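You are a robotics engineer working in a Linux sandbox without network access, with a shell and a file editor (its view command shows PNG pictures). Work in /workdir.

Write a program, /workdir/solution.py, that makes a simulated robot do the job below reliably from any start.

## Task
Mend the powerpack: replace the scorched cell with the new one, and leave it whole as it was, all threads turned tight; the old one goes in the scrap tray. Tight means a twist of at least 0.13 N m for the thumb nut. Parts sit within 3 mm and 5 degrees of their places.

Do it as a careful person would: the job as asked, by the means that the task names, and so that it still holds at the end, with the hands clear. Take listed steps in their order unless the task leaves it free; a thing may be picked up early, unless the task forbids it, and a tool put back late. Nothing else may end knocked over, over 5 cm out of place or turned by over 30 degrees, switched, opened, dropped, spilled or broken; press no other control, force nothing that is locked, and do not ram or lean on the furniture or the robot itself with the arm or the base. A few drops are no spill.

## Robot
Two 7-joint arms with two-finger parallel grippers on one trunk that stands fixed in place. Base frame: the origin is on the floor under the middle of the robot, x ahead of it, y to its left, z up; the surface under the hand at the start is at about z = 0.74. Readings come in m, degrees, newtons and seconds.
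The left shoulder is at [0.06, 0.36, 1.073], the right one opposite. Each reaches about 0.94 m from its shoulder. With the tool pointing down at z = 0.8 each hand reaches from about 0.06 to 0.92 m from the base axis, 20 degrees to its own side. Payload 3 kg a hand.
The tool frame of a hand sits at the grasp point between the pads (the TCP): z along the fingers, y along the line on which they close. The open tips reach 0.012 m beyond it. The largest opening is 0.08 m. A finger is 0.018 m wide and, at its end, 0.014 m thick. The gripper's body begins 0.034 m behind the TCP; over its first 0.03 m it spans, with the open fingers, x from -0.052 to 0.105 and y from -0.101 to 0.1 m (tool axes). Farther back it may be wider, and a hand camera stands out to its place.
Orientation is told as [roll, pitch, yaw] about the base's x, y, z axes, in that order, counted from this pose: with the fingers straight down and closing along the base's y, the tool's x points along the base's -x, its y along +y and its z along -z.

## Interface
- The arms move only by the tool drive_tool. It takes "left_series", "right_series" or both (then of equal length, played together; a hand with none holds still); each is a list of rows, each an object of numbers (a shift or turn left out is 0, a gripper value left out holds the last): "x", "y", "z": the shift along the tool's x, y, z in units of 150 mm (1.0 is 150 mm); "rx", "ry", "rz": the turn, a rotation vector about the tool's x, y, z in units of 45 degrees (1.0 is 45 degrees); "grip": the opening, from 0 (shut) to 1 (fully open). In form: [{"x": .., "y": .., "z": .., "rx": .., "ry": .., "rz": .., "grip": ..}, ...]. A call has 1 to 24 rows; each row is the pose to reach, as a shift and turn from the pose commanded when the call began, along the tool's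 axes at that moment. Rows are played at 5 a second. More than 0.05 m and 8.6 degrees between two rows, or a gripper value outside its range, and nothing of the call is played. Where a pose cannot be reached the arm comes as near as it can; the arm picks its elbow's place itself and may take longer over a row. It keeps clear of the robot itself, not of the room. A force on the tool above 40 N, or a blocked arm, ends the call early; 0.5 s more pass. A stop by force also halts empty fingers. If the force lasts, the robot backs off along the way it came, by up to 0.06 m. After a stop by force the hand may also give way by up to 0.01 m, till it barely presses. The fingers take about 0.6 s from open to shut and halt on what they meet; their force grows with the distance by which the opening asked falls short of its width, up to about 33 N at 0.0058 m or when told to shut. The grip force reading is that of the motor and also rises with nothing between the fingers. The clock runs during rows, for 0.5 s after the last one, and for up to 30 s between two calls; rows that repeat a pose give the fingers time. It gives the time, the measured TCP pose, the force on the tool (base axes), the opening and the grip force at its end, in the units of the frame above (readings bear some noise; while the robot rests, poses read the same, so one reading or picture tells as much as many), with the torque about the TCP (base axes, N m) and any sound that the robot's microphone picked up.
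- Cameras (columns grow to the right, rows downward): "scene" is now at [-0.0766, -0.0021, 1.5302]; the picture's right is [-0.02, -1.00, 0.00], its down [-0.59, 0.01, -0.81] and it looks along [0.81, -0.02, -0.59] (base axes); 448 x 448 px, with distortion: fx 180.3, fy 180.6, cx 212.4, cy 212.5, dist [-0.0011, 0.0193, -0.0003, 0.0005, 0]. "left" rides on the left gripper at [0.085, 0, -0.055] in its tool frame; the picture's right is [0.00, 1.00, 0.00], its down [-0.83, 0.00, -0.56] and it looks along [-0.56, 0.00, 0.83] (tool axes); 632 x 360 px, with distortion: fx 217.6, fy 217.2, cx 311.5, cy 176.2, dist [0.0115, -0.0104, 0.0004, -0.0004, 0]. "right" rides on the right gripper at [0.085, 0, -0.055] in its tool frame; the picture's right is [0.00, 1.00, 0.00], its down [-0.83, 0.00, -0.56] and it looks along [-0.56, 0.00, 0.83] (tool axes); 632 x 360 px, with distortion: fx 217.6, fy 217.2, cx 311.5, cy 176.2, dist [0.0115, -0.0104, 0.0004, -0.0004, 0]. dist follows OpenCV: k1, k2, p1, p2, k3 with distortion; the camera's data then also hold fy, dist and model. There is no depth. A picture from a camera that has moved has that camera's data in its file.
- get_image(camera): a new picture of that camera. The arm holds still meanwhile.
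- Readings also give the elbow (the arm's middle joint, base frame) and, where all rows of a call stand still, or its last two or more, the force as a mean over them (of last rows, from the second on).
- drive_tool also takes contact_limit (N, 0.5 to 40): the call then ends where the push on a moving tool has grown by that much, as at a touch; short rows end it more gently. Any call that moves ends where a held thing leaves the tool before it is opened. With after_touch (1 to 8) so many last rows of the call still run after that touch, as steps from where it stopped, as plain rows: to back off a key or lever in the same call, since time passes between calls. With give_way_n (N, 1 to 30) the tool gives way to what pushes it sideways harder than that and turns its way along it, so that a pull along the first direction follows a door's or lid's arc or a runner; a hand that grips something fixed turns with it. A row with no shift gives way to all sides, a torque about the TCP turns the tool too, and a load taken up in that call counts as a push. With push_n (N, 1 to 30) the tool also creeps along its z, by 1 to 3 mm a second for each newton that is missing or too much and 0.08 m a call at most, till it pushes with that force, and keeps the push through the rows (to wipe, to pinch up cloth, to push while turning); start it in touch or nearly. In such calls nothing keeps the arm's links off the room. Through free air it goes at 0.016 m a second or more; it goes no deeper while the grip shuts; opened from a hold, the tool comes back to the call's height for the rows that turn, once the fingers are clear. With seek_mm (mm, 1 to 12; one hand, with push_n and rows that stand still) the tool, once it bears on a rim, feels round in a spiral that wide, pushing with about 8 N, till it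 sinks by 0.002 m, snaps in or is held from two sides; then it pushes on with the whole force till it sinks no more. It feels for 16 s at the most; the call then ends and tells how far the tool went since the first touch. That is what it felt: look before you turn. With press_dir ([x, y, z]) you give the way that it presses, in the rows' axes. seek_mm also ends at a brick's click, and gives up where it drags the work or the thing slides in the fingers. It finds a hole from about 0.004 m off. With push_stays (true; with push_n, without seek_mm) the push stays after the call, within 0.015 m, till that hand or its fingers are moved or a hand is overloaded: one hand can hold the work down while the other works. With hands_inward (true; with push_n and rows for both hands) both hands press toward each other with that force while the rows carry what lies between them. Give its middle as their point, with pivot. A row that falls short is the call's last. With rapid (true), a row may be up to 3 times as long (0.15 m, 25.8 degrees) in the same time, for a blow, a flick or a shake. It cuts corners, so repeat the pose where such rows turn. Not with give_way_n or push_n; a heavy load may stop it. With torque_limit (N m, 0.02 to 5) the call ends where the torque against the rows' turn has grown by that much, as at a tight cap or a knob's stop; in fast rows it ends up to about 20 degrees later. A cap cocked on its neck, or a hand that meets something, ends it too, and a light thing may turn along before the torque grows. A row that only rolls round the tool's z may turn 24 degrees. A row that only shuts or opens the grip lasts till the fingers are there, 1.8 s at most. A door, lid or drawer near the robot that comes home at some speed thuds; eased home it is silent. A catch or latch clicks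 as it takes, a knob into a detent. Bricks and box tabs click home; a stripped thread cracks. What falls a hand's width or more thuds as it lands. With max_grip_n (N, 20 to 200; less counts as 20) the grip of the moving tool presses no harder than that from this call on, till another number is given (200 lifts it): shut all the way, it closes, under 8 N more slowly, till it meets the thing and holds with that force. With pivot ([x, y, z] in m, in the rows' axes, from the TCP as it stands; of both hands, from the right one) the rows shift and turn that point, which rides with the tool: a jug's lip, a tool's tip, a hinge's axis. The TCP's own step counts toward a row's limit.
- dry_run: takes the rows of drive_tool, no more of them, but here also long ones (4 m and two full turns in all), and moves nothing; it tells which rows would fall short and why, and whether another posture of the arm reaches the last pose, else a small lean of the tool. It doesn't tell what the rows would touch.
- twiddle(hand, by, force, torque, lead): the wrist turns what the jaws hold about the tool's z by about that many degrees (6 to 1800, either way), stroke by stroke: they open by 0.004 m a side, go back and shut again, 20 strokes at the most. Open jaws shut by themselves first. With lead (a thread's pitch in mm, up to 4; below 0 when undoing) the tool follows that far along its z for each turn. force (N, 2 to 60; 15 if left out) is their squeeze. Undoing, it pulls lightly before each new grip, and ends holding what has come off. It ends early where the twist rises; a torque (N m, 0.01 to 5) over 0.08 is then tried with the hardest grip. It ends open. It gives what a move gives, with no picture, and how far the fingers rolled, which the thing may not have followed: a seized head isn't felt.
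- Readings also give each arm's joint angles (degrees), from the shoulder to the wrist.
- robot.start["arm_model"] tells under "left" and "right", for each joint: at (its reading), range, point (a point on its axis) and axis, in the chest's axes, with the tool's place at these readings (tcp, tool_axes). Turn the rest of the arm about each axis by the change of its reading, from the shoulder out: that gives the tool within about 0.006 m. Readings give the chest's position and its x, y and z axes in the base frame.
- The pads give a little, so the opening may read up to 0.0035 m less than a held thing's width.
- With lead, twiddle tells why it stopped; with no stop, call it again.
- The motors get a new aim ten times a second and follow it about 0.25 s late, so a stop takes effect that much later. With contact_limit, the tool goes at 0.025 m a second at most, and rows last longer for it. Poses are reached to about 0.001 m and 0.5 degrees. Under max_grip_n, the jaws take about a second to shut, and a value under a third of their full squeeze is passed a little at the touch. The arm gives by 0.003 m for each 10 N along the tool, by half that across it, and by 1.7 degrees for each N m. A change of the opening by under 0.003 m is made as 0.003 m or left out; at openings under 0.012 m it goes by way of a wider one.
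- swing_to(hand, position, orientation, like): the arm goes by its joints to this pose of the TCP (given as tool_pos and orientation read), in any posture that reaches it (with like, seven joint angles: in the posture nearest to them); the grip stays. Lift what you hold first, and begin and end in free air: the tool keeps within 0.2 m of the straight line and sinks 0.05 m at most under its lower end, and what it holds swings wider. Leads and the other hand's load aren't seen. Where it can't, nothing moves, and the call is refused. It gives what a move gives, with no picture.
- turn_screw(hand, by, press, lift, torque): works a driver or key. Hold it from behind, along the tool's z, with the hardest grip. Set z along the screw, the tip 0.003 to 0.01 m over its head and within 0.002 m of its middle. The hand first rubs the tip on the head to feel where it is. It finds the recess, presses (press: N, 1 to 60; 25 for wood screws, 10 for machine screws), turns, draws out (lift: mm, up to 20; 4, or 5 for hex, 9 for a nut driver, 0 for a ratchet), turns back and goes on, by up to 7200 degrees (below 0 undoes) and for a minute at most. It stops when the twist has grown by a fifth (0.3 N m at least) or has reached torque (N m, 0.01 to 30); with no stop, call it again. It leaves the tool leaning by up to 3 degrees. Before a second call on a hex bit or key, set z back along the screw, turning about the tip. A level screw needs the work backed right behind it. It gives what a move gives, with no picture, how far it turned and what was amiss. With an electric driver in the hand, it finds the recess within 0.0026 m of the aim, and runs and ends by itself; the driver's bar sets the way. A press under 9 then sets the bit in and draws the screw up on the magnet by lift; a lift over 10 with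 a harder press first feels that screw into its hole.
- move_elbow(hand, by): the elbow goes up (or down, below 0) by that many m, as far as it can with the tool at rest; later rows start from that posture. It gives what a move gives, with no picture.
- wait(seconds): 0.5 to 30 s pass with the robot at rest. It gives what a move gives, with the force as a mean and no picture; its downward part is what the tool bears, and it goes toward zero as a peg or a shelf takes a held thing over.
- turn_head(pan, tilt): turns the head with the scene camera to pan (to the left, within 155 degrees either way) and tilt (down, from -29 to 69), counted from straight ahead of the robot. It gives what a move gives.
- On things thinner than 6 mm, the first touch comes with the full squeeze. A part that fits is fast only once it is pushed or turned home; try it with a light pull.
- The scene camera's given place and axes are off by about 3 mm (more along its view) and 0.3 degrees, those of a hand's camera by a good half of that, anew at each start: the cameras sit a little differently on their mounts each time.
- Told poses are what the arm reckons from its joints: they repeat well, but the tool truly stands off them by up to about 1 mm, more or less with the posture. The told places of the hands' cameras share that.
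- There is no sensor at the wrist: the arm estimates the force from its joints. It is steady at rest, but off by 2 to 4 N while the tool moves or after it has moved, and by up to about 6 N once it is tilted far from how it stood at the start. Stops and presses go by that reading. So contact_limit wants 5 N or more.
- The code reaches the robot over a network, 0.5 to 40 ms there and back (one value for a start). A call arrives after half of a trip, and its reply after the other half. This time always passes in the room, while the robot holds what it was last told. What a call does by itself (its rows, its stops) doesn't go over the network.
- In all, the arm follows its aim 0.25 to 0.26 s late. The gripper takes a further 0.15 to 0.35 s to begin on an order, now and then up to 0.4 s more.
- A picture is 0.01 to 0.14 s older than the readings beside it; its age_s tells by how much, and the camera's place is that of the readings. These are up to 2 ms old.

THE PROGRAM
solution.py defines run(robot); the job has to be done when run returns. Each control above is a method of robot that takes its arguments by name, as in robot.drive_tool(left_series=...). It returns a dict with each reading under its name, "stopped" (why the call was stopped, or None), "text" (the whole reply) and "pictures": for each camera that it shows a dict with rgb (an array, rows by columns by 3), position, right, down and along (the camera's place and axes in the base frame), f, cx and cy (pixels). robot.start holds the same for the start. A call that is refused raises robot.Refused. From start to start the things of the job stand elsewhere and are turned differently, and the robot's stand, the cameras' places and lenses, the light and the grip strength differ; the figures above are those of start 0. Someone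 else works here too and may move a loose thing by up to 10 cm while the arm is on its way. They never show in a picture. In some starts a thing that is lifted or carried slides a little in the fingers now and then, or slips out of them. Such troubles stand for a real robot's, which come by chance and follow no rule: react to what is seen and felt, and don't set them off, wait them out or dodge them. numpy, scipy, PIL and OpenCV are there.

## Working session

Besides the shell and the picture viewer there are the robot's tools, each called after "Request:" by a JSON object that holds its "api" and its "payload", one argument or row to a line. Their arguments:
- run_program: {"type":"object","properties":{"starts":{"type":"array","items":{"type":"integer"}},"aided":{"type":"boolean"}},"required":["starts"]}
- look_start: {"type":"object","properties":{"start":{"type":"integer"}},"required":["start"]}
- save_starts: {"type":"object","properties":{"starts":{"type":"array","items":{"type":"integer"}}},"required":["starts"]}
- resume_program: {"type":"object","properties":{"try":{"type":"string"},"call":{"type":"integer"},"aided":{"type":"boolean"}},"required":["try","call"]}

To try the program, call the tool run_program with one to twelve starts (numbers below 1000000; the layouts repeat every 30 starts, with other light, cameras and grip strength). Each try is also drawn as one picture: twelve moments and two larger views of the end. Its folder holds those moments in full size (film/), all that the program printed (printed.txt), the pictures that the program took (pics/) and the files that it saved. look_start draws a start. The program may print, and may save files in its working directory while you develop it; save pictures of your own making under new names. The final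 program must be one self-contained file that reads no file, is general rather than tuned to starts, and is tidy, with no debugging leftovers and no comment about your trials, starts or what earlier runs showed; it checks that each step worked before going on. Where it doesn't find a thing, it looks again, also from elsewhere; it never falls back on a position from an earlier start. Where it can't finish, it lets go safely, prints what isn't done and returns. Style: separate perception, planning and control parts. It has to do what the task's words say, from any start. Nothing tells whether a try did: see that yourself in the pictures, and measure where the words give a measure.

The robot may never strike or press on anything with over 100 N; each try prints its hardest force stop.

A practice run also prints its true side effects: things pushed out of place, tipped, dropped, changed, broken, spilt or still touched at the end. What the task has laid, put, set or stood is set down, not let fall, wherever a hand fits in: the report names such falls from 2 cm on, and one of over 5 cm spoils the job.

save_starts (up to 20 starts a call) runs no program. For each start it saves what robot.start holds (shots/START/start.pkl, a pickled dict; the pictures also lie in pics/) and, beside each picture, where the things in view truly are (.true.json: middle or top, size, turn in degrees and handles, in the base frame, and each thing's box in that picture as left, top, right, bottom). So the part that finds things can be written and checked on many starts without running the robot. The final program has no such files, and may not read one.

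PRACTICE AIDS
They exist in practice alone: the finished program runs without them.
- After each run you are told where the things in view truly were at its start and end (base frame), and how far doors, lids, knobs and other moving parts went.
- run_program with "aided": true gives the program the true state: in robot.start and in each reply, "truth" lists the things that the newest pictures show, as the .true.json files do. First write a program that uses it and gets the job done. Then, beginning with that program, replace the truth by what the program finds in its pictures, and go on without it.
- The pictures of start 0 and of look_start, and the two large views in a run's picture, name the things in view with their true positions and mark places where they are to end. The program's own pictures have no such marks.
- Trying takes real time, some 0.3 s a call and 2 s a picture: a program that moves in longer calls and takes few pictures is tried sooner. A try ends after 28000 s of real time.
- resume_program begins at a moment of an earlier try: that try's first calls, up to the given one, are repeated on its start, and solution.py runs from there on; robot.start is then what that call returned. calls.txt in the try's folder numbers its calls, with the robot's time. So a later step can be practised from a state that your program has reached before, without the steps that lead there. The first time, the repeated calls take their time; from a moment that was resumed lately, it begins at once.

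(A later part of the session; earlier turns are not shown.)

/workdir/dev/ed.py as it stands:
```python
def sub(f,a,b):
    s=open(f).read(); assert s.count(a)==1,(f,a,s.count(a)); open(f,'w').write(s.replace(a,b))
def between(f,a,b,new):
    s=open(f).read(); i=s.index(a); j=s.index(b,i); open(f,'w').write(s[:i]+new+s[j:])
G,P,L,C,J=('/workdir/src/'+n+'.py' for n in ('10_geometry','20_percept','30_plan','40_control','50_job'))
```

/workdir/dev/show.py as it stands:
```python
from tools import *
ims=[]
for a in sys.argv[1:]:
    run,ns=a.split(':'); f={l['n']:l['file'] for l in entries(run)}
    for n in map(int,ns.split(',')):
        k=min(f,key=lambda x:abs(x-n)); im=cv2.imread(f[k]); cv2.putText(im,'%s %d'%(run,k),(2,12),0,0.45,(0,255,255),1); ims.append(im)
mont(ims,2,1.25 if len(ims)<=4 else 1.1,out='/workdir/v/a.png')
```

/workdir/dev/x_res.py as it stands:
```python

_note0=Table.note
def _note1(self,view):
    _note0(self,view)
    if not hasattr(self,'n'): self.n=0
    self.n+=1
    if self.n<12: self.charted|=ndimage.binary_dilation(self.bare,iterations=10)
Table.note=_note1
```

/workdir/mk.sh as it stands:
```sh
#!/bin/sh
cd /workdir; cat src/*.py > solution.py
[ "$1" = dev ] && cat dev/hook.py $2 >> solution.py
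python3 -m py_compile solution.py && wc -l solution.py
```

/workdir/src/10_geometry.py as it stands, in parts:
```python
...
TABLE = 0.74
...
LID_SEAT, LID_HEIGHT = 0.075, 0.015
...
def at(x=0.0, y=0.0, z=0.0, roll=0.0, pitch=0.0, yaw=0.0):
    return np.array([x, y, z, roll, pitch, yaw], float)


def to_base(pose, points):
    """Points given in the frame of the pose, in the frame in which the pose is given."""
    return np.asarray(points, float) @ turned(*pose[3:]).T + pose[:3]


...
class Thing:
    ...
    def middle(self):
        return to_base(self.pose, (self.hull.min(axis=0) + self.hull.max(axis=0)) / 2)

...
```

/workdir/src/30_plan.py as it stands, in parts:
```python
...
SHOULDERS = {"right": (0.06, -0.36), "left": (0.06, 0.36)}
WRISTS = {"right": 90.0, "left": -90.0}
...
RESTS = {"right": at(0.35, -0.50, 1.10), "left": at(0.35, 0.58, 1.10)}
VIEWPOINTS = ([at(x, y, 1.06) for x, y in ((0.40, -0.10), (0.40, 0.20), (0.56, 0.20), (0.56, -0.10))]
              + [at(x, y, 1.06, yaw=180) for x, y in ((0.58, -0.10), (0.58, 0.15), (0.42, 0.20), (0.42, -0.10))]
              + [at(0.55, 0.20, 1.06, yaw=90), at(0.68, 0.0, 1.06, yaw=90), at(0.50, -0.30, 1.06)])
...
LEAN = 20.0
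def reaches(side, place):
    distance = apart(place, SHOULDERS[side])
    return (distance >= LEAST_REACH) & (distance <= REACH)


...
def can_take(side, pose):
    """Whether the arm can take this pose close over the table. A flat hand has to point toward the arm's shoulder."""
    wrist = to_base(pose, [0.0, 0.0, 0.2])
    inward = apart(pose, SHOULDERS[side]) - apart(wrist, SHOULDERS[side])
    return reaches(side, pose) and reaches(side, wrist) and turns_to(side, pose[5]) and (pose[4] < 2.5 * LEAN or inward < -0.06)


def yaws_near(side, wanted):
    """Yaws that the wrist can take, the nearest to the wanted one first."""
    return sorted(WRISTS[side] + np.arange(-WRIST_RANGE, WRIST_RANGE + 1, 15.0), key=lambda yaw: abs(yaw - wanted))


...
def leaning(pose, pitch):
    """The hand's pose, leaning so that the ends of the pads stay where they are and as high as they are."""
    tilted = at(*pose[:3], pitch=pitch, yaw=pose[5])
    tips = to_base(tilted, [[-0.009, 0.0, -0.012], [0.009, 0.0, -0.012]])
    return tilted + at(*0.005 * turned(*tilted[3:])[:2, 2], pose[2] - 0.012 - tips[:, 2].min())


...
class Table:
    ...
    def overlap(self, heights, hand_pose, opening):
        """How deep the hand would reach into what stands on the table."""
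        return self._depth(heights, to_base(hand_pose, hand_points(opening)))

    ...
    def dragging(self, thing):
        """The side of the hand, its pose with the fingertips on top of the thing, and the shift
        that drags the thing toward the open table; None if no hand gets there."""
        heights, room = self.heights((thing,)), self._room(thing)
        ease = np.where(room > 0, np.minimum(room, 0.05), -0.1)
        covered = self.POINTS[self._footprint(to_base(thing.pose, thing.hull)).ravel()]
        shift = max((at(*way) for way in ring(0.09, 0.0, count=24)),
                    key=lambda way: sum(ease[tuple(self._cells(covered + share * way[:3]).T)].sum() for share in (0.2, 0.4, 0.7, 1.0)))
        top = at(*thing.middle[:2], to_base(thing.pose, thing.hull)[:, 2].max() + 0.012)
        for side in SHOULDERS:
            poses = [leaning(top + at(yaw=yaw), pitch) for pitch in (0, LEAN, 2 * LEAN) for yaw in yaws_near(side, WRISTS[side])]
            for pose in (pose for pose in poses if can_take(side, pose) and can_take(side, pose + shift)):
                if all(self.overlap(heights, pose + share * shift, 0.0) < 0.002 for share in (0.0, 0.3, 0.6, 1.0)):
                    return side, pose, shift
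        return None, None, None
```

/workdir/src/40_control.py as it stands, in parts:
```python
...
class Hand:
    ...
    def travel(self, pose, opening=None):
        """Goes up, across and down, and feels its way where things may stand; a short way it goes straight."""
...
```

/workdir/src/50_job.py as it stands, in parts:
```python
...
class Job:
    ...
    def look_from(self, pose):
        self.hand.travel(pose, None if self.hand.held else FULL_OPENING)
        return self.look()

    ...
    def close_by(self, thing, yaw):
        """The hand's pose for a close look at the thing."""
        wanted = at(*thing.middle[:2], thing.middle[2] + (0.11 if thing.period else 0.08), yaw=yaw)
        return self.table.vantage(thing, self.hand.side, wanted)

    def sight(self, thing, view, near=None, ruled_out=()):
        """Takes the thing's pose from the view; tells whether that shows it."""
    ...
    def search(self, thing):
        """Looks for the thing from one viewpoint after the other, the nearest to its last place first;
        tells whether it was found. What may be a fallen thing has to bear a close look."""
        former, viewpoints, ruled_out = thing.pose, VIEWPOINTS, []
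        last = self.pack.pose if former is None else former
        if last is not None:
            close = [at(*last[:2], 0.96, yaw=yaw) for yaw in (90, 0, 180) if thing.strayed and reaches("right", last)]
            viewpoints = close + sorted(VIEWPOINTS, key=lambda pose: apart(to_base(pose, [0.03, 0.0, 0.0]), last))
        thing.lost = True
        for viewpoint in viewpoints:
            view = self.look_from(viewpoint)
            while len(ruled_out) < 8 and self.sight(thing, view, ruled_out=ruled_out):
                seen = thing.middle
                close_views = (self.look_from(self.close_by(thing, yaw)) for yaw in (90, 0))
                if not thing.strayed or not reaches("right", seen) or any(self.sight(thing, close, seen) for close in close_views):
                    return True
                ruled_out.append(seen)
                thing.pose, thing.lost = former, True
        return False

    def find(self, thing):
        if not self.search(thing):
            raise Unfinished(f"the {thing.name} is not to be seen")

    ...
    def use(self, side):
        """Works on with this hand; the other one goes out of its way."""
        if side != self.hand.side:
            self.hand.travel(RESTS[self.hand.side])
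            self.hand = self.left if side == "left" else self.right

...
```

```bash
cd /workdir; grep mount runs/037_start5/trace.txt; python3 - <<'E'
import json
L=json.load(open('/workdir/runs/037_start5/log.json')); m=[l for l in L if l['side']=='right'][-1]['mount']
open('/workdir/dev/x_res.py','a').write('''
def _survey(self):
    self.left.travel(RESTS["left"]); self.hand.mount=np.array(%r)
    views=[self.look_from(v) for v in VIEWPOINTS[:4]]
    self.pack.pose=self.home=at(0.560,0.054,TABLE,yaw=88.5); self.pack.lid=self.pack.frame=False; self.pack.nuts={}
    self.tray.pose=at(0.597,-0.095,TABLE,yaw=168); self.lid_seat=at(z=LID_SEAT,yaw=0); self.new.strayed=True
    self.lid.pose=at(0.50,0.03,TABLE,yaw=90); self.lid.lost=True
    self.surveyed=True
Job.survey=_survey
'''%m)
E
./mk.sh dev dev/x_res.py
```

```text
  46.0   mount [-0.1 0.1 -3.2 | -0.0 0.1 -0.5] seat [0.0 0.0 75.0 | 0.0 -0.0 -0.0]
1825 solution.py
```

Request:
{"api": "resume_program", "payload": {
  "try": "037_start5",
  "call": 121,
  "aided": true
}}

```text
start 5: the program ran to its end; ended at 1395 s after 340 calls; force stops 0; side effects: bp base tipped; bp base was pushed out of place; picture: runs/045_start5/film.png
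truly, at the start (base frame, m): cell frame middle [0.563, 0.055, 0.81], turned -90.0 degrees; contact lid middle [0.563, 0.055, 0.822], turned -90.0 degrees; battery cell middle [0.563, 0.089, 0.781], turned -90.0 degrees; battery cell middle [0.563, 0.066, 0.781], turned -90.0 degrees; new cell middle [0.466, -0.009, 0.773], turned 30.0 degrees; battery cell middle [0.563, 0.021, 0.781], turned -90.0 degrees; thumb nut middle [0.563, 0.118, 0.836], turned -90.0 degrees; thumb nut middle [0.563, -0.008, 0.836], turned -90.0 degrees; scorched cell middle [0.563, 0.044, 0.781], turned -90.0 degrees; scrap tray top [0.597, -0.095, 0.744], turned 168.0 degrees; swab tube middle [0.47, -0.194, 0.785], turned -90.0 degrees; lens fluid bottle middle [0.48, -0.247, 0.774], turned -90.0 degrees; red lens brush middle [0.38, -0.212, 0.788], turned -90.0 degrees; putty pot middle [0.475, -0.317, 0.769], turned -90.0 degrees; cleaning caddy middle [0.483, -0.272, 0.752], turned -90.0 degrees; air blower middle [0.385, -0.277, 0.798], turned -90.0 degrees
truly, at the end (base frame, m): cell frame middle [0.509, 0.022, 0.745], turned -76.0 degrees; contact lid middle [0.467, 0.023, 0.748], turned -77.0 degrees; battery cell middle [0.504, 0.076, 0.766], turned -75.0 degrees; battery cell middle [0.51, 0.054, 0.766], turned -74.0 degrees; new cell middle [0.412, -0.096, 0.749], turned -97.0 degrees; battery cell middle [0.521, 0.011, 0.766], turned -74.0 degrees; thumb nut middle [0.512, 0.123, 0.751], turned 89.0 degrees; thumb nut middle [0.341, -0.025, 0.746], turned -55.0 degrees; scorched cell middle [0.515, 0.033, 0.766], turned -75.0 degrees; scrap tray top [0.597, -0.095, 0.744], turned 168.0 degrees; screen spray middle [0.39, -0.344, 0.795], turned -90.0 degrees; air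 blower middle [0.385, -0.277, 0.798], turned -90.0 degrees; putty pot middle [0.475, -0.317, 0.769], turned -90.0 degrees; red lens brush middle [0.38, -0.212, 0.788], turned -90.0 degrees; keypad base middle [0.595, 0.54, 0.755], turned -90.0 degrees; lens fluid bottle middle [0.48, -0.247, 0.774], turned -90.0 degrees
While trying to put the frame on a free place: the frame lay where the fingers could not grip it.
While trying to see how the work stands: the powerpack is not seen in one place.
While trying to see how the work stands: the powerpack is not seen in one place.
While trying to see how the work stands: the powerpack is not seen in one place.
While trying to see how the work stands: the powerpack is not seen in one place.
While trying to see how the work stands: the powerpack is not seen in one place.
While trying to see how the work stands: the powerpack is not seen in one place.
While trying to see how the work stands: the powerpack is not seen in one place.
While trying to see how the work stands: the powerpack is not seen in one place.
While trying to see how the work stands: the powerpack is not seen in one place.
Stopped: too many tries to see how the work stands.
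Not done: put the thumb nut on a free place; put the new cell on a free place; put the lid on a free place; find the frame; put the scorched cell in the tray; put the new cell in; put the frame back; put the lid back; screw the first thumb nut on; screw the second thumb nut on; tighten the first thumb nut; tighten the second thumb nut; see that the scorched cell is still in the tray.
```

```bash
cd /workdir; sed -n 1,45p runs/045_start5/trace.txt | cut -c1-200; cd dev; python3 show.py 045_start5:40,60
```

```text
 560.6   #12 pack [559.6 53.3 740.0 | 0.0 0.0 87.7] oxoo {} true [0.56, 0.054, 0.79] yaw -91.0 tilt 0
 560.6 #12 search lid
 565.3   #15 sight lid False [500.0 30.0 740.0 | 0.0 0.0 90.0] true [0.479, 0.026, 0.747] yaw -73.0 tilt 180
 569.2   #17 sight lid True [479.4 25.9 755.0 | -0.0 -180.0 106.6] true [0.479, 0.026, 0.747] yaw -73.0 tilt 180
 576.6   #21 sight lid True [479.2 25.7 755.0 | -0.0 -180.0 106.6] true [0.479, 0.026, 0.747] yaw -73.0 tilt 180
 576.6 #21 search frame
 579.6   #24 sight frame True [512.5 25.5 761.6 | -19.3 -175.0 97.7] true [0.511, 0.025, 0.756] yaw -82.0 tilt 156
 583.9   #28 sight frame True [512.9 25.6 759.3 | -22.4 -176.2 97.5] true [0.511, 0.025, 0.756] yaw -82.0 tilt 156
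 583.9 #28 search new cell
 586.7   #31 sight new cell False None 
 590.4   #33 sight new cell False None 
 597.1   #36 sight new cell True [442.9 -101.0 748.8 | 0.0 -90.0 353.2] true [0.412, -0.096, 0.749] yaw -97.0 tilt 90
 605.0   #40 sight new cell True [445.4 -100.0 748.8 | 0.0 -90.0 -7.2] true [0.412, -0.096, 0.749] yaw -97.0 tilt 90
 605.0 #40 search thumb nut
 608.9   #43 sight thumb nut True [339.6 -24.2 753.0 | 0.0 -180.0 0.0] true [0.341, -0.025, 0.746] yaw -55.0 tilt 180
 616.4   #47 sight thumb nut True [341.9 -24.4 753.0 | 0.0 -180.0 0.0] true [0.341, -0.025, 0.746] yaw -55.0 tilt 180
 616.4 #47 search thumb nut
 620.8   #50 sight thumb nut True [754.6 568.7 750.2 | 0.0 -90.0 361.5] true [0.547, 0.123, 0.754] yaw 87.0 tilt 0
 620.8 #50 clear_away frame
 620.8 #50 pick_up frame [0.0 0.0 0.0 | 0.0 0.0 0.0]
 620.8 #50 drag_out frame
 632.1   #55 touch 21.6 over 758.0 [511.0 25.3 779.6 | -0.7 -0.1 105.0]
 638.0 PRINT While trying to put the frame on a free place: the frame lay where the fingers could not grip it.
 645.3   #62 sight powerpack False [559.6 53.3 740.0 | 0.0 0.0 87.7] true [0.505, 0.041, 0.766] yaw -76.0 tilt 92
 645.3 #62 search powerpack
 653.5   #66 sight powerpack False [559.6 53.3 740.0 | 0.0 0.0 87.7] true [0.505, 0.041, 0.766] yaw -76.0 tilt 92
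 659.4   #68 sight powerpack False [559.6 53.3 740.0 | 0.0 0.0 87.7] true [0.505, 0.041, 0.766] yaw -76.0 tilt 92
 664.5   #70 sight powerpack False [559.6 53.3 740.0 | 0.0 0.0 87.7] true [0.505, 0.041, 0.766] yaw -76.0 tilt 92
 672.7   #73 sight powerpack False [559.6 53.3 740.0 | 0.0 0.0 87.7] true [0.505, 0.041, 0.766] yaw -76.0 tilt 92
 681.7   #76 sight powerpack False [559.6 53.3 740.0 | 0.0 0.0 87.7] true [0.505, 0.041, 0.766] yaw -76.0 tilt 92
 687.6   #78 sight powerpack False [559.6 53.3 740.0 | 0.0 0.0 87.7] true [0.505, 0.041, 0.766] yaw -76.0 tilt 92
 692.4   #80 sight powerpack False [559.6 53.3 740.0 | 0.0 0.0 87.7] true [0.505, 0.041, 0.766] yaw -76.0 tilt 92
 697.1   #82 sight powerpack False [559.6 53.3 740.0 | 0.0 0.0 87.7] true [0.505, 0.041, 0.766] yaw -76.0 tilt 92
 706.1   #85 sight powerpack False [559.6 53.3 740.0 | 0.0 0.0 87.7] true [0.505, 0.041, 0.766] yaw -76.0 tilt 92
 710.3   #87 sight powerpack False [559.6 53.3 740.0 | 0.0 0.0 87.7] true [0.505, 0.041, 0.766] yaw -76.0 tilt 92
 718.8   #90 sight powerpack False [559.6 53.3 740.0 | 0.0 0.0 87.7] 
 718.8 PRINT While trying to see how the work stands: the powerpack is not seen in one place.
 725.6   #93 sight powerpack False [559.6 53.3 740.0 | 0.0 0.0 87.7] true [0.505, 0.041, 0.766] yaw -76.0 tilt 92
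 725.6 #93 search powerpack
 733.9   #97 sight powerpack False [559.6 53.3 740.0 | 0.0 0.0 87.7] true [0.505, 0.041, 0.766] yaw -76.0 tilt 92
 739.3   #99 sight powerpack False [559.6 53.3 740.0 | 0.0 0.0 87.7] true [0.505, 0.041, 0.766] yaw -76.0 tilt 92
 744.2   #101 sight powerpack False [559.6 53.3 740.0 | 0.0 0.0 87.7] true [0.505, 0.041, 0.766] yaw -76.0 tilt 92
 752.1   #104 sight powerpack False [559.6 53.3 740.0 | 0.0 0.0 87.7] true [0.505, 0.041, 0.766] yaw -76.0 tilt 92
 761.0   #107 sight powerpack False [559.6 53.3 740.0 | 0.0 0.0 87.7] true [0.505, 0.041, 0.766] yaw -76.0 tilt 92
 766.9   #109 sight powerpack False [559.6 53.3 740.0 | 0.0 0.0 87.7] true [0.505, 0.041, 0.766] yaw -76.0 tilt 92
```

View /workdir/v/a.png

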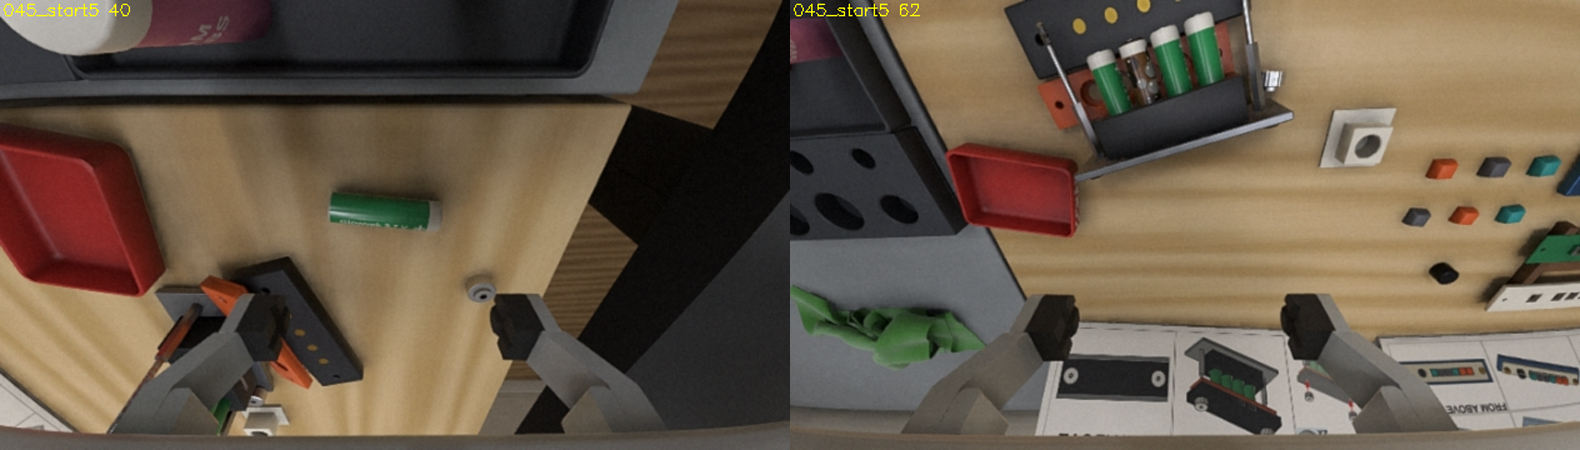

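```bash
cd /workdir/dev; python3 - <<'E'
from ed import *
between(L,'        top = at(*thing.middle[:2], to_base','        return None, None, None','''        top = at(*thing.middle[:2], to_base(thing.pose, thing.hull)[:, 2].max() + 0.012)
        tall = ndimage.maximum_filter(heights * (heights > 0.028), 5)
        for side, pitch in product(SHOULDERS, (0, LEAN, 2 * LEAN)):
            for pose in (leaning(top + at(yaw=yaw), pitch) for yaw in yaws_near(side, WRISTS[side])):
                slipped_off = pose + at(z=TABLE + 0.012 - top[2])
                if can_take(side, pose) and can_take(side, pose + shift) and self.overlap(heights, pose, 0.0) < 0.002 and all(
                        self.overlap(tall, slipped_off + share * shift, 0.0) < 0.002 for share in np.linspace(0, 1, 8)):
                    return side, pose, shift
''')
sub(J,'''                seen = thing.middle
                close_views = (self.look_from(self.close_by(thing, yaw)) for yaw in (90, 0))
                if not thing.strayed or not reaches("right", seen) or any(self.sight(thing, close, seen) for close in close_views):
                    return True
''','''                seen = thing.middle
                if not thing.strayed or self.bears_close_look(thing):
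                    return True
''')
sub(J,'''    def find(self, thing):''','''    def bears_close_look(self, thing):
        seen = thing.middle
        side = next((side for side in SHOULDERS if reaches(side, seen)), None)
        if side is None:
            return False
        self.use(side)
        there = any(self.sight(thing, self.look_from(self.close_by(thing, yaw)), seen) for yaw in (WRISTS[side], 0))
        self.use("right")
        return there

    def find(self, thing):''')
E
cat >> x_res.py <<'E'
_acc=Job.account_for
Job.account_for=lambda s,t,st: None if t is s.nuts[1] else _acc(s,t,st)
E
cd ..; ./mk.sh dev dev/x_res.py
```

```text
1838 solution.py
```

Request:
{"api": "resume_program", "payload": {
  "try": "037_start5",
  "call": 121,
  "aided": true
}}

```text
start 5: the program crashed; ended at 1812 s after 677 calls; force stops 0; side effects: none; picture: runs/046_start5/film.png
truly, at the start (base frame, m): cell frame middle [0.563, 0.055, 0.81], turned -90.0 degrees; contact lid middle [0.563, 0.055, 0.822], turned -90.0 degrees; battery cell middle [0.563, 0.089, 0.781], turned -90.0 degrees; battery cell middle [0.563, 0.066, 0.781], turned -90.0 degrees; new cell middle [0.466, -0.009, 0.773], turned 30.0 degrees; battery cell middle [0.563, 0.021, 0.781], turned -90.0 degrees; thumb nut middle [0.563, 0.118, 0.836], turned -90.0 degrees; thumb nut middle [0.563, -0.008, 0.836], turned -90.0 degrees; scorched cell middle [0.563, 0.044, 0.781], turned -90.0 degrees; scrap tray top [0.597, -0.095, 0.744], turned 168.0 degrees; swab tube middle [0.47, -0.194, 0.785], turned -90.0 degrees; lens fluid bottle middle [0.48, -0.247, 0.774], turned -90.0 degrees; red lens brush middle [0.38, -0.212, 0.788], turned -90.0 degrees; putty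 pot middle [0.475, -0.317, 0.769], turned -90.0 degrees; cleaning caddy middle [0.483, -0.272, 0.752], turned -90.0 degrees; air blower middle [0.385, -0.277, 0.798], turned -90.0 degrees
truly, at the end (base frame, m): cell frame middle [0.561, 0.053, 0.81], turned 88.0 degrees; contact lid middle [0.561, 0.053, 0.822], turned 88.0 degrees; battery cell middle [0.562, 0.087, 0.781], turned -91.0 degrees; battery cell middle [0.561, 0.064, 0.781], turned -91.0 degrees; new cell middle [0.56, 0.042, 0.781], turned -10.0 degrees; battery cell middle [0.56, 0.019, 0.781], turned -92.0 degrees; thumb nut middle [0.549, 0.123, 0.754], turned 87.0 degrees; thumb nut middle [0.559, -0.01, 0.837], turned -172.0 degrees; scorched cell middle [0.598, -0.093, 0.777], turned -89.0 degrees; scrap tray top [0.597, -0.095, 0.744], turned 168.0 degrees; powerpack base middle [0.561, 0.053, 0.79], turned -91.0 degrees; cell stand middle [0.563, 0.205, 0.751], turned -90.0 degrees; scrap tray middle [0.597, -0.095, 0.752], turned 168.0 degrees; orange keycap middle [0.594, 0.292, 0.745], turned -90.0 degrees; swab tube middle [0.47, -0.194, 0.785], turned -90.0 degrees; grey keycap middle [0.646, 0.292, 0.745], turned -97.0 degrees
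While trying to put the frame on a free place: the frame lay where the fingers could not grip it.
While trying to put the frame on a free place: the frame has left the fingers.
While trying to put the lid on a free place: the lid lay where the fingers could not grip it.
While trying to screw the first thumb nut on: the thumb nut is not seen in one place.
Traceback (most recent call last):
  File "solution.py", line 1818, in run
    try: _run(_Spy(robot))
         ~~~~^^^^^^^^^^^^^
  File "solution.py", line 1750, in run
    job.work()
    ~~~~~~~~^^
  File "solution.py", line 1261, in work
    step()
    ~~~~^^
  File "solution.py", line 1799, in g
    r=f(self,*a,**k)
  File "solution.py", line 1365, in replace_nut
    self.pick(self.nuts[end])
    ~~~~~~~~~^^^^^^^^^^^^^^^^
  File "solution.py", line 1589, in pick
    pose, hold = self.pick_up(thing, seat), self.hand.hold
                 ~~~~~~~~~~~~^^^^^^^^^^^^^
  File "solution.py", line 1799, in g
    r=f(self,*a,**k)
  File "solution.py", line 1617, in pick_up
    self.use(grip(SHOULDERS)[0])
             ~~~~^^^^^^^^^^^
  File "solution.py", line 1611, in grip
    side, pose = self.table.grip(thing, sides, seat)
                 ~~~~~~~~~~~~~~~^^^^^^^^^^^^^^^^^^^^
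  File "solution.py", line 946, in grip
    for group in grips(thing, side, seat):
                 ~~~~~^^^^^^^^^^^^^^^^^^^
  File "solution.py", line 829, in grips
    elif tilt(pose) < 45:
         ~~~~^^^^^^
  File "solution.py", line 84, in tilt
    return np.degrees(np.arccos(np.clip(turned(*pose[3:])[2, 2], -1, 1)))
                                                ~~~~^^^^
TypeError: 'NoneType' object is not subscriptable
```

```bash
cd /workdir; grep -v -E ' pack |twiddle|pick_up|hold same' runs/046_start5/trace.txt | sed -n '17,140p' | sed -E 's/\.0\b//g; s/  +/ /g; s/^ ?[0-9.]+ //; s/thumb //; s/While trying to //; s/sight //; s/0\.([0-9]{3})/\1/g' | cut -c1-125 | grep -v -E 'new cell|scorched' | head -100
```

```text
#50 touch 20 over 758 [509.7 25.5 778 | 0 19.9 195]
PRINT put the frame on a free place: the frame lay where the fingers could not grip it.
#58 search frame
#61 frame True [436.1 3.6 767.4 | -0.9 -178.7 89.6] true [436, 004, 759] yaw -90 tilt 180
#63 frame True [436.2 3.7 765.9 | -0.2 -179.1 89.7] true [436, 004, 759] yaw -90 tilt 180
#63 clear_away frame
#65 frame True [436.5 4.2 765.4 | -0.2 -179.3 89.6] true [436, 004, 759] yaw -90 tilt 180
#69 take r 0334 [-0.3 0 -4.7 | 180 -0.7 180] hand 0 89
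#72 set_down [360 116 749 | 0 -180 89.5]
#74 STOP drive_tool stopped in row 19 (right hand): the held thing left the tool; the commanded pose is now the measured one 
PRINT put the frame on a free place: the frame has left the fingers.
#79 search frame
#82 frame True [359.4 115.9 749 | -0 -180 89] true [359, 116, 744] yaw -91 tilt 180
#84 frame True [359.5 116 749 | -0 -180 89.1] true [359, 116, 744] yaw -91 tilt 180
#96 take r 0655 [1.2 -45.5 -7.7 | 90 -70 180] hand 20 83
#99 set_down [412 252 748.8 | 0 -90 0]
#104 touch 8.1 over 748.4 [367 253.8 756.5 | 0 19.9 89.8]
#115 clear_away lid
#115 drag_out lid
PRINT put the lid on a free place: the lid lay where the fingers could not grip it.
#125 search lid
#128 lid True [442.9 18.9 755 | -0 -180 103.4] true [443, 019, 748] yaw -76 tilt 180
#132 lid True [442.9 19 755 | -0 -180 103.5] true [443, 019, 748] yaw -76 tilt 180
#132 clear_away lid
#136 lid False [442.9 19 755 | -0 -180 103.5] true [443, 019, 748] yaw -76 tilt 180
#136 search lid
#139 lid True [442.9 18.6 755 | -0 -180 103.5] true [443, 019, 748] yaw -76 tilt 180
#141 lid True [442.9 19.3 755 | -0 -180 103.5] true [443, 019, 748] yaw -76 tilt 180
#145 lid True [442.8 18.8 755 | -0 -180 103.5] true [443, 019, 748] yaw -76 tilt 180
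#149 take r 0436 [-30.1 -0 1.5 | 180 -0.1 180] hand -0 104
#152 set_down [704 40 755 | 0 -180 103.5]
#157 touch 7.8 over 745.6 [697.6 70.2 753.4 | 0 -0.1 103.5]
#163 lid True [704.9 41 755 | -0 -180 103.2] 
#167 clear_away nut
#171 nut True [341.6 -24.9 753 | 0 -180 0] 
#179 take r 0197 [0.1 0 -3.6 | -180 -30 180] hand -30 45
#182 set_down [436 16 753.3 | 0 -105 90]
#187 touch 8.2 over 747.9 [435.5 18.7 756.1 | -0.1 44.8 90.2]
#194 nut True [439.4 20.1 750.2 | 0 -90 93.1] 
#198 scrap_old
#206 take r 0174 [-0.2 -0 -62.8 | -0 0.3 -0] hand -0 88
#210 scrap tray True [597.4 -93.8 740 | 0 0 257.2] 
#210 set_down [597.4 -93.8 744 | 0 0 90]
#215 touch 7.6 over 798.8 [597.7 -93.4 806.4 | 0 -0.2 90.1]
#221 scrap tray True [597.8 -93.3 740 | 0 0 257.3] 
#224 insert_new
#235 take r 0171 [46.7 -0 -24.1 | -0 -69.9 -0] hand -20 0
#238 set_down [464 88 739 | 0 0 120]
#244 touch 8.5 over 783.1 [461.1 94.2 791.6 | 0.4 70 120.5]
#259 take r 0173 [0 0 -62.9 | 0 0.2 -0] hand -0 60
#260 seat [-11.3 0 8 | 0 0 0] 036 008
#271 touch 8.1 over 803.9 [559.5 41.8 812 | 0.2 -0.3 88.1]
#276 replace_frame
#280 frame True [359.5 116.3 749 | -0 -180 89.1] 
#286 take r 0337 [0.2 -0 -4.3 | -180 0.1 180] hand 0 89
#287 hand_across
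#293 take l 0333 [38.9 -0 -4.5 | 0 20 180] hand -80 -91
#300 set_down [404 92 740 | 0 0 0]
#306 touch 8.4 over 749.5 [439.2 91.9 757.9 | 0 19.8 -180]
#313 frame True [403.3 91.9 740 | 0 0 0] 
#321 frame True [405.4 93.4 740 | 0 0 -0.1] 
#327 take r 0336 [-0.2 -0 -13.7 | -0 -0.1 0] hand 0 -0
#328 seat [0 0 66 | 0 0 0] 099 003
#337 touch 7.1 over 812.7 [559.9 54.4 819.8 | -0.1 0.2 88.3]
#342 replace_lid
#346 lid True [704.8 41.5 755 | -0 -180 103.2] 
#351 take r 0436 [0.2 -0 1.6 | 180 -0 180] hand 0 103
#352 hand_across
#358 take l 0437 [38 -0 -4.6 | 0 19.9 180] hand -80 -91
#365 set_down [360 124 741 | 0 0 89.9]
#371 touch 4.4 over 750.3 [360 157.6 754.7 | 0 19.7 -90]
#378 lid True [363.1 125.7 740 | 0 0 89.6] true [362, 128, 747] yaw 90 tilt 0
#385 lid True [362.1 128.3 740 | 0 0 89.3] true [362, 128, 747] yaw 90 tilt 0
#391 take r 0436 [0.1 0 -12.8 | 0 0.1 180] hand 0 90
#394 set_down [416 200 741 | 0 0 179.4]
#400 touch 7 over 745.8 [416 200.8 752.8 | 0.1 0.1 -0.9]
#404 lid True [415.5 199.3 740 | 0 0 178.9] true [415, 199, 747] yaw -1 tilt 0
#409 lid True [415 199.6 740 | 0 0 178.9] true [415, 199, 747] yaw -1 tilt 0
#416 take r 0436 [0.1 0 -12.5 | -0 -0.1 -0] hand 0 -1
#417 seat [0 0 75 | 0 0 0] 099 003
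#428 touch 6.9 over 820.5 [560 53.5 827.4 | 0 0.1 88]
frame shows True
#435 replace_nut -1
#439 nut True [443.9 10.4 753 | 0 -180 0] true [439, 013, 751] yaw 2 tilt 90
#443 nut True [439.9 20 750.2 | 0 -90 90.7] true [439, 013, 751] yaw 2 tilt 90
#447 nut False [439.9 20 750.2 | 0 -90 90.7] true [439, 013, 751] yaw 2 tilt 90
#447 search nut
#450 nut True [553.1 131.3 753 | 0 -180 0] true [547, 123, 754] yaw 87 tilt 0
#454 nut False [553.1 131.3 753 | 0 -180 0] true [547, 123, 754] yaw 87 tilt 0
#458 nut False [553.1 131.3 753 | 0 -180 0] true [547, 123, 754] yaw 87 tilt 0
#458 nut False [439.9 20 750.2 | 0 -90 90.7] true [439, 013, 751] yaw 2 tilt 90
#461 nut False [439.9 20 750.2 | 0 -90 90.7] true [439, 013, 751] yaw 2 tilt 90
#464 nut True [552.9 214.5 750.2 | 0 -90 -0.4] true [547, 123, 754] yaw 87 tilt 0
#468 nut False [552.9 214.5 750.2 | 0 -90 -0.4] true [547, 123, 754] yaw 87 tilt 0
#472 nut True [549.9 120.4 840.2 | 0 -90 224.4] true [547, 123, 754] yaw 87 tilt 0
#475 nut False [549.9 120.4 840.2 | 0 -90 224.4] true [547, 123, 754] yaw 87 tilt 0
#475 search nut
#478 nut False [549.9 120.4 840.2 | 0 -90 224.4] true [547, 123, 754] yaw 87 tilt 0
#480 nut False [549.9 120.4 840.2 | 0 -90 224.4] true [547, 123, 754] yaw 87 tilt 0
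#483 nut True [445.5 5.6 750.2 | 0 -90 315.7] true [439, 013, 751] yaw 2 tilt 90
```

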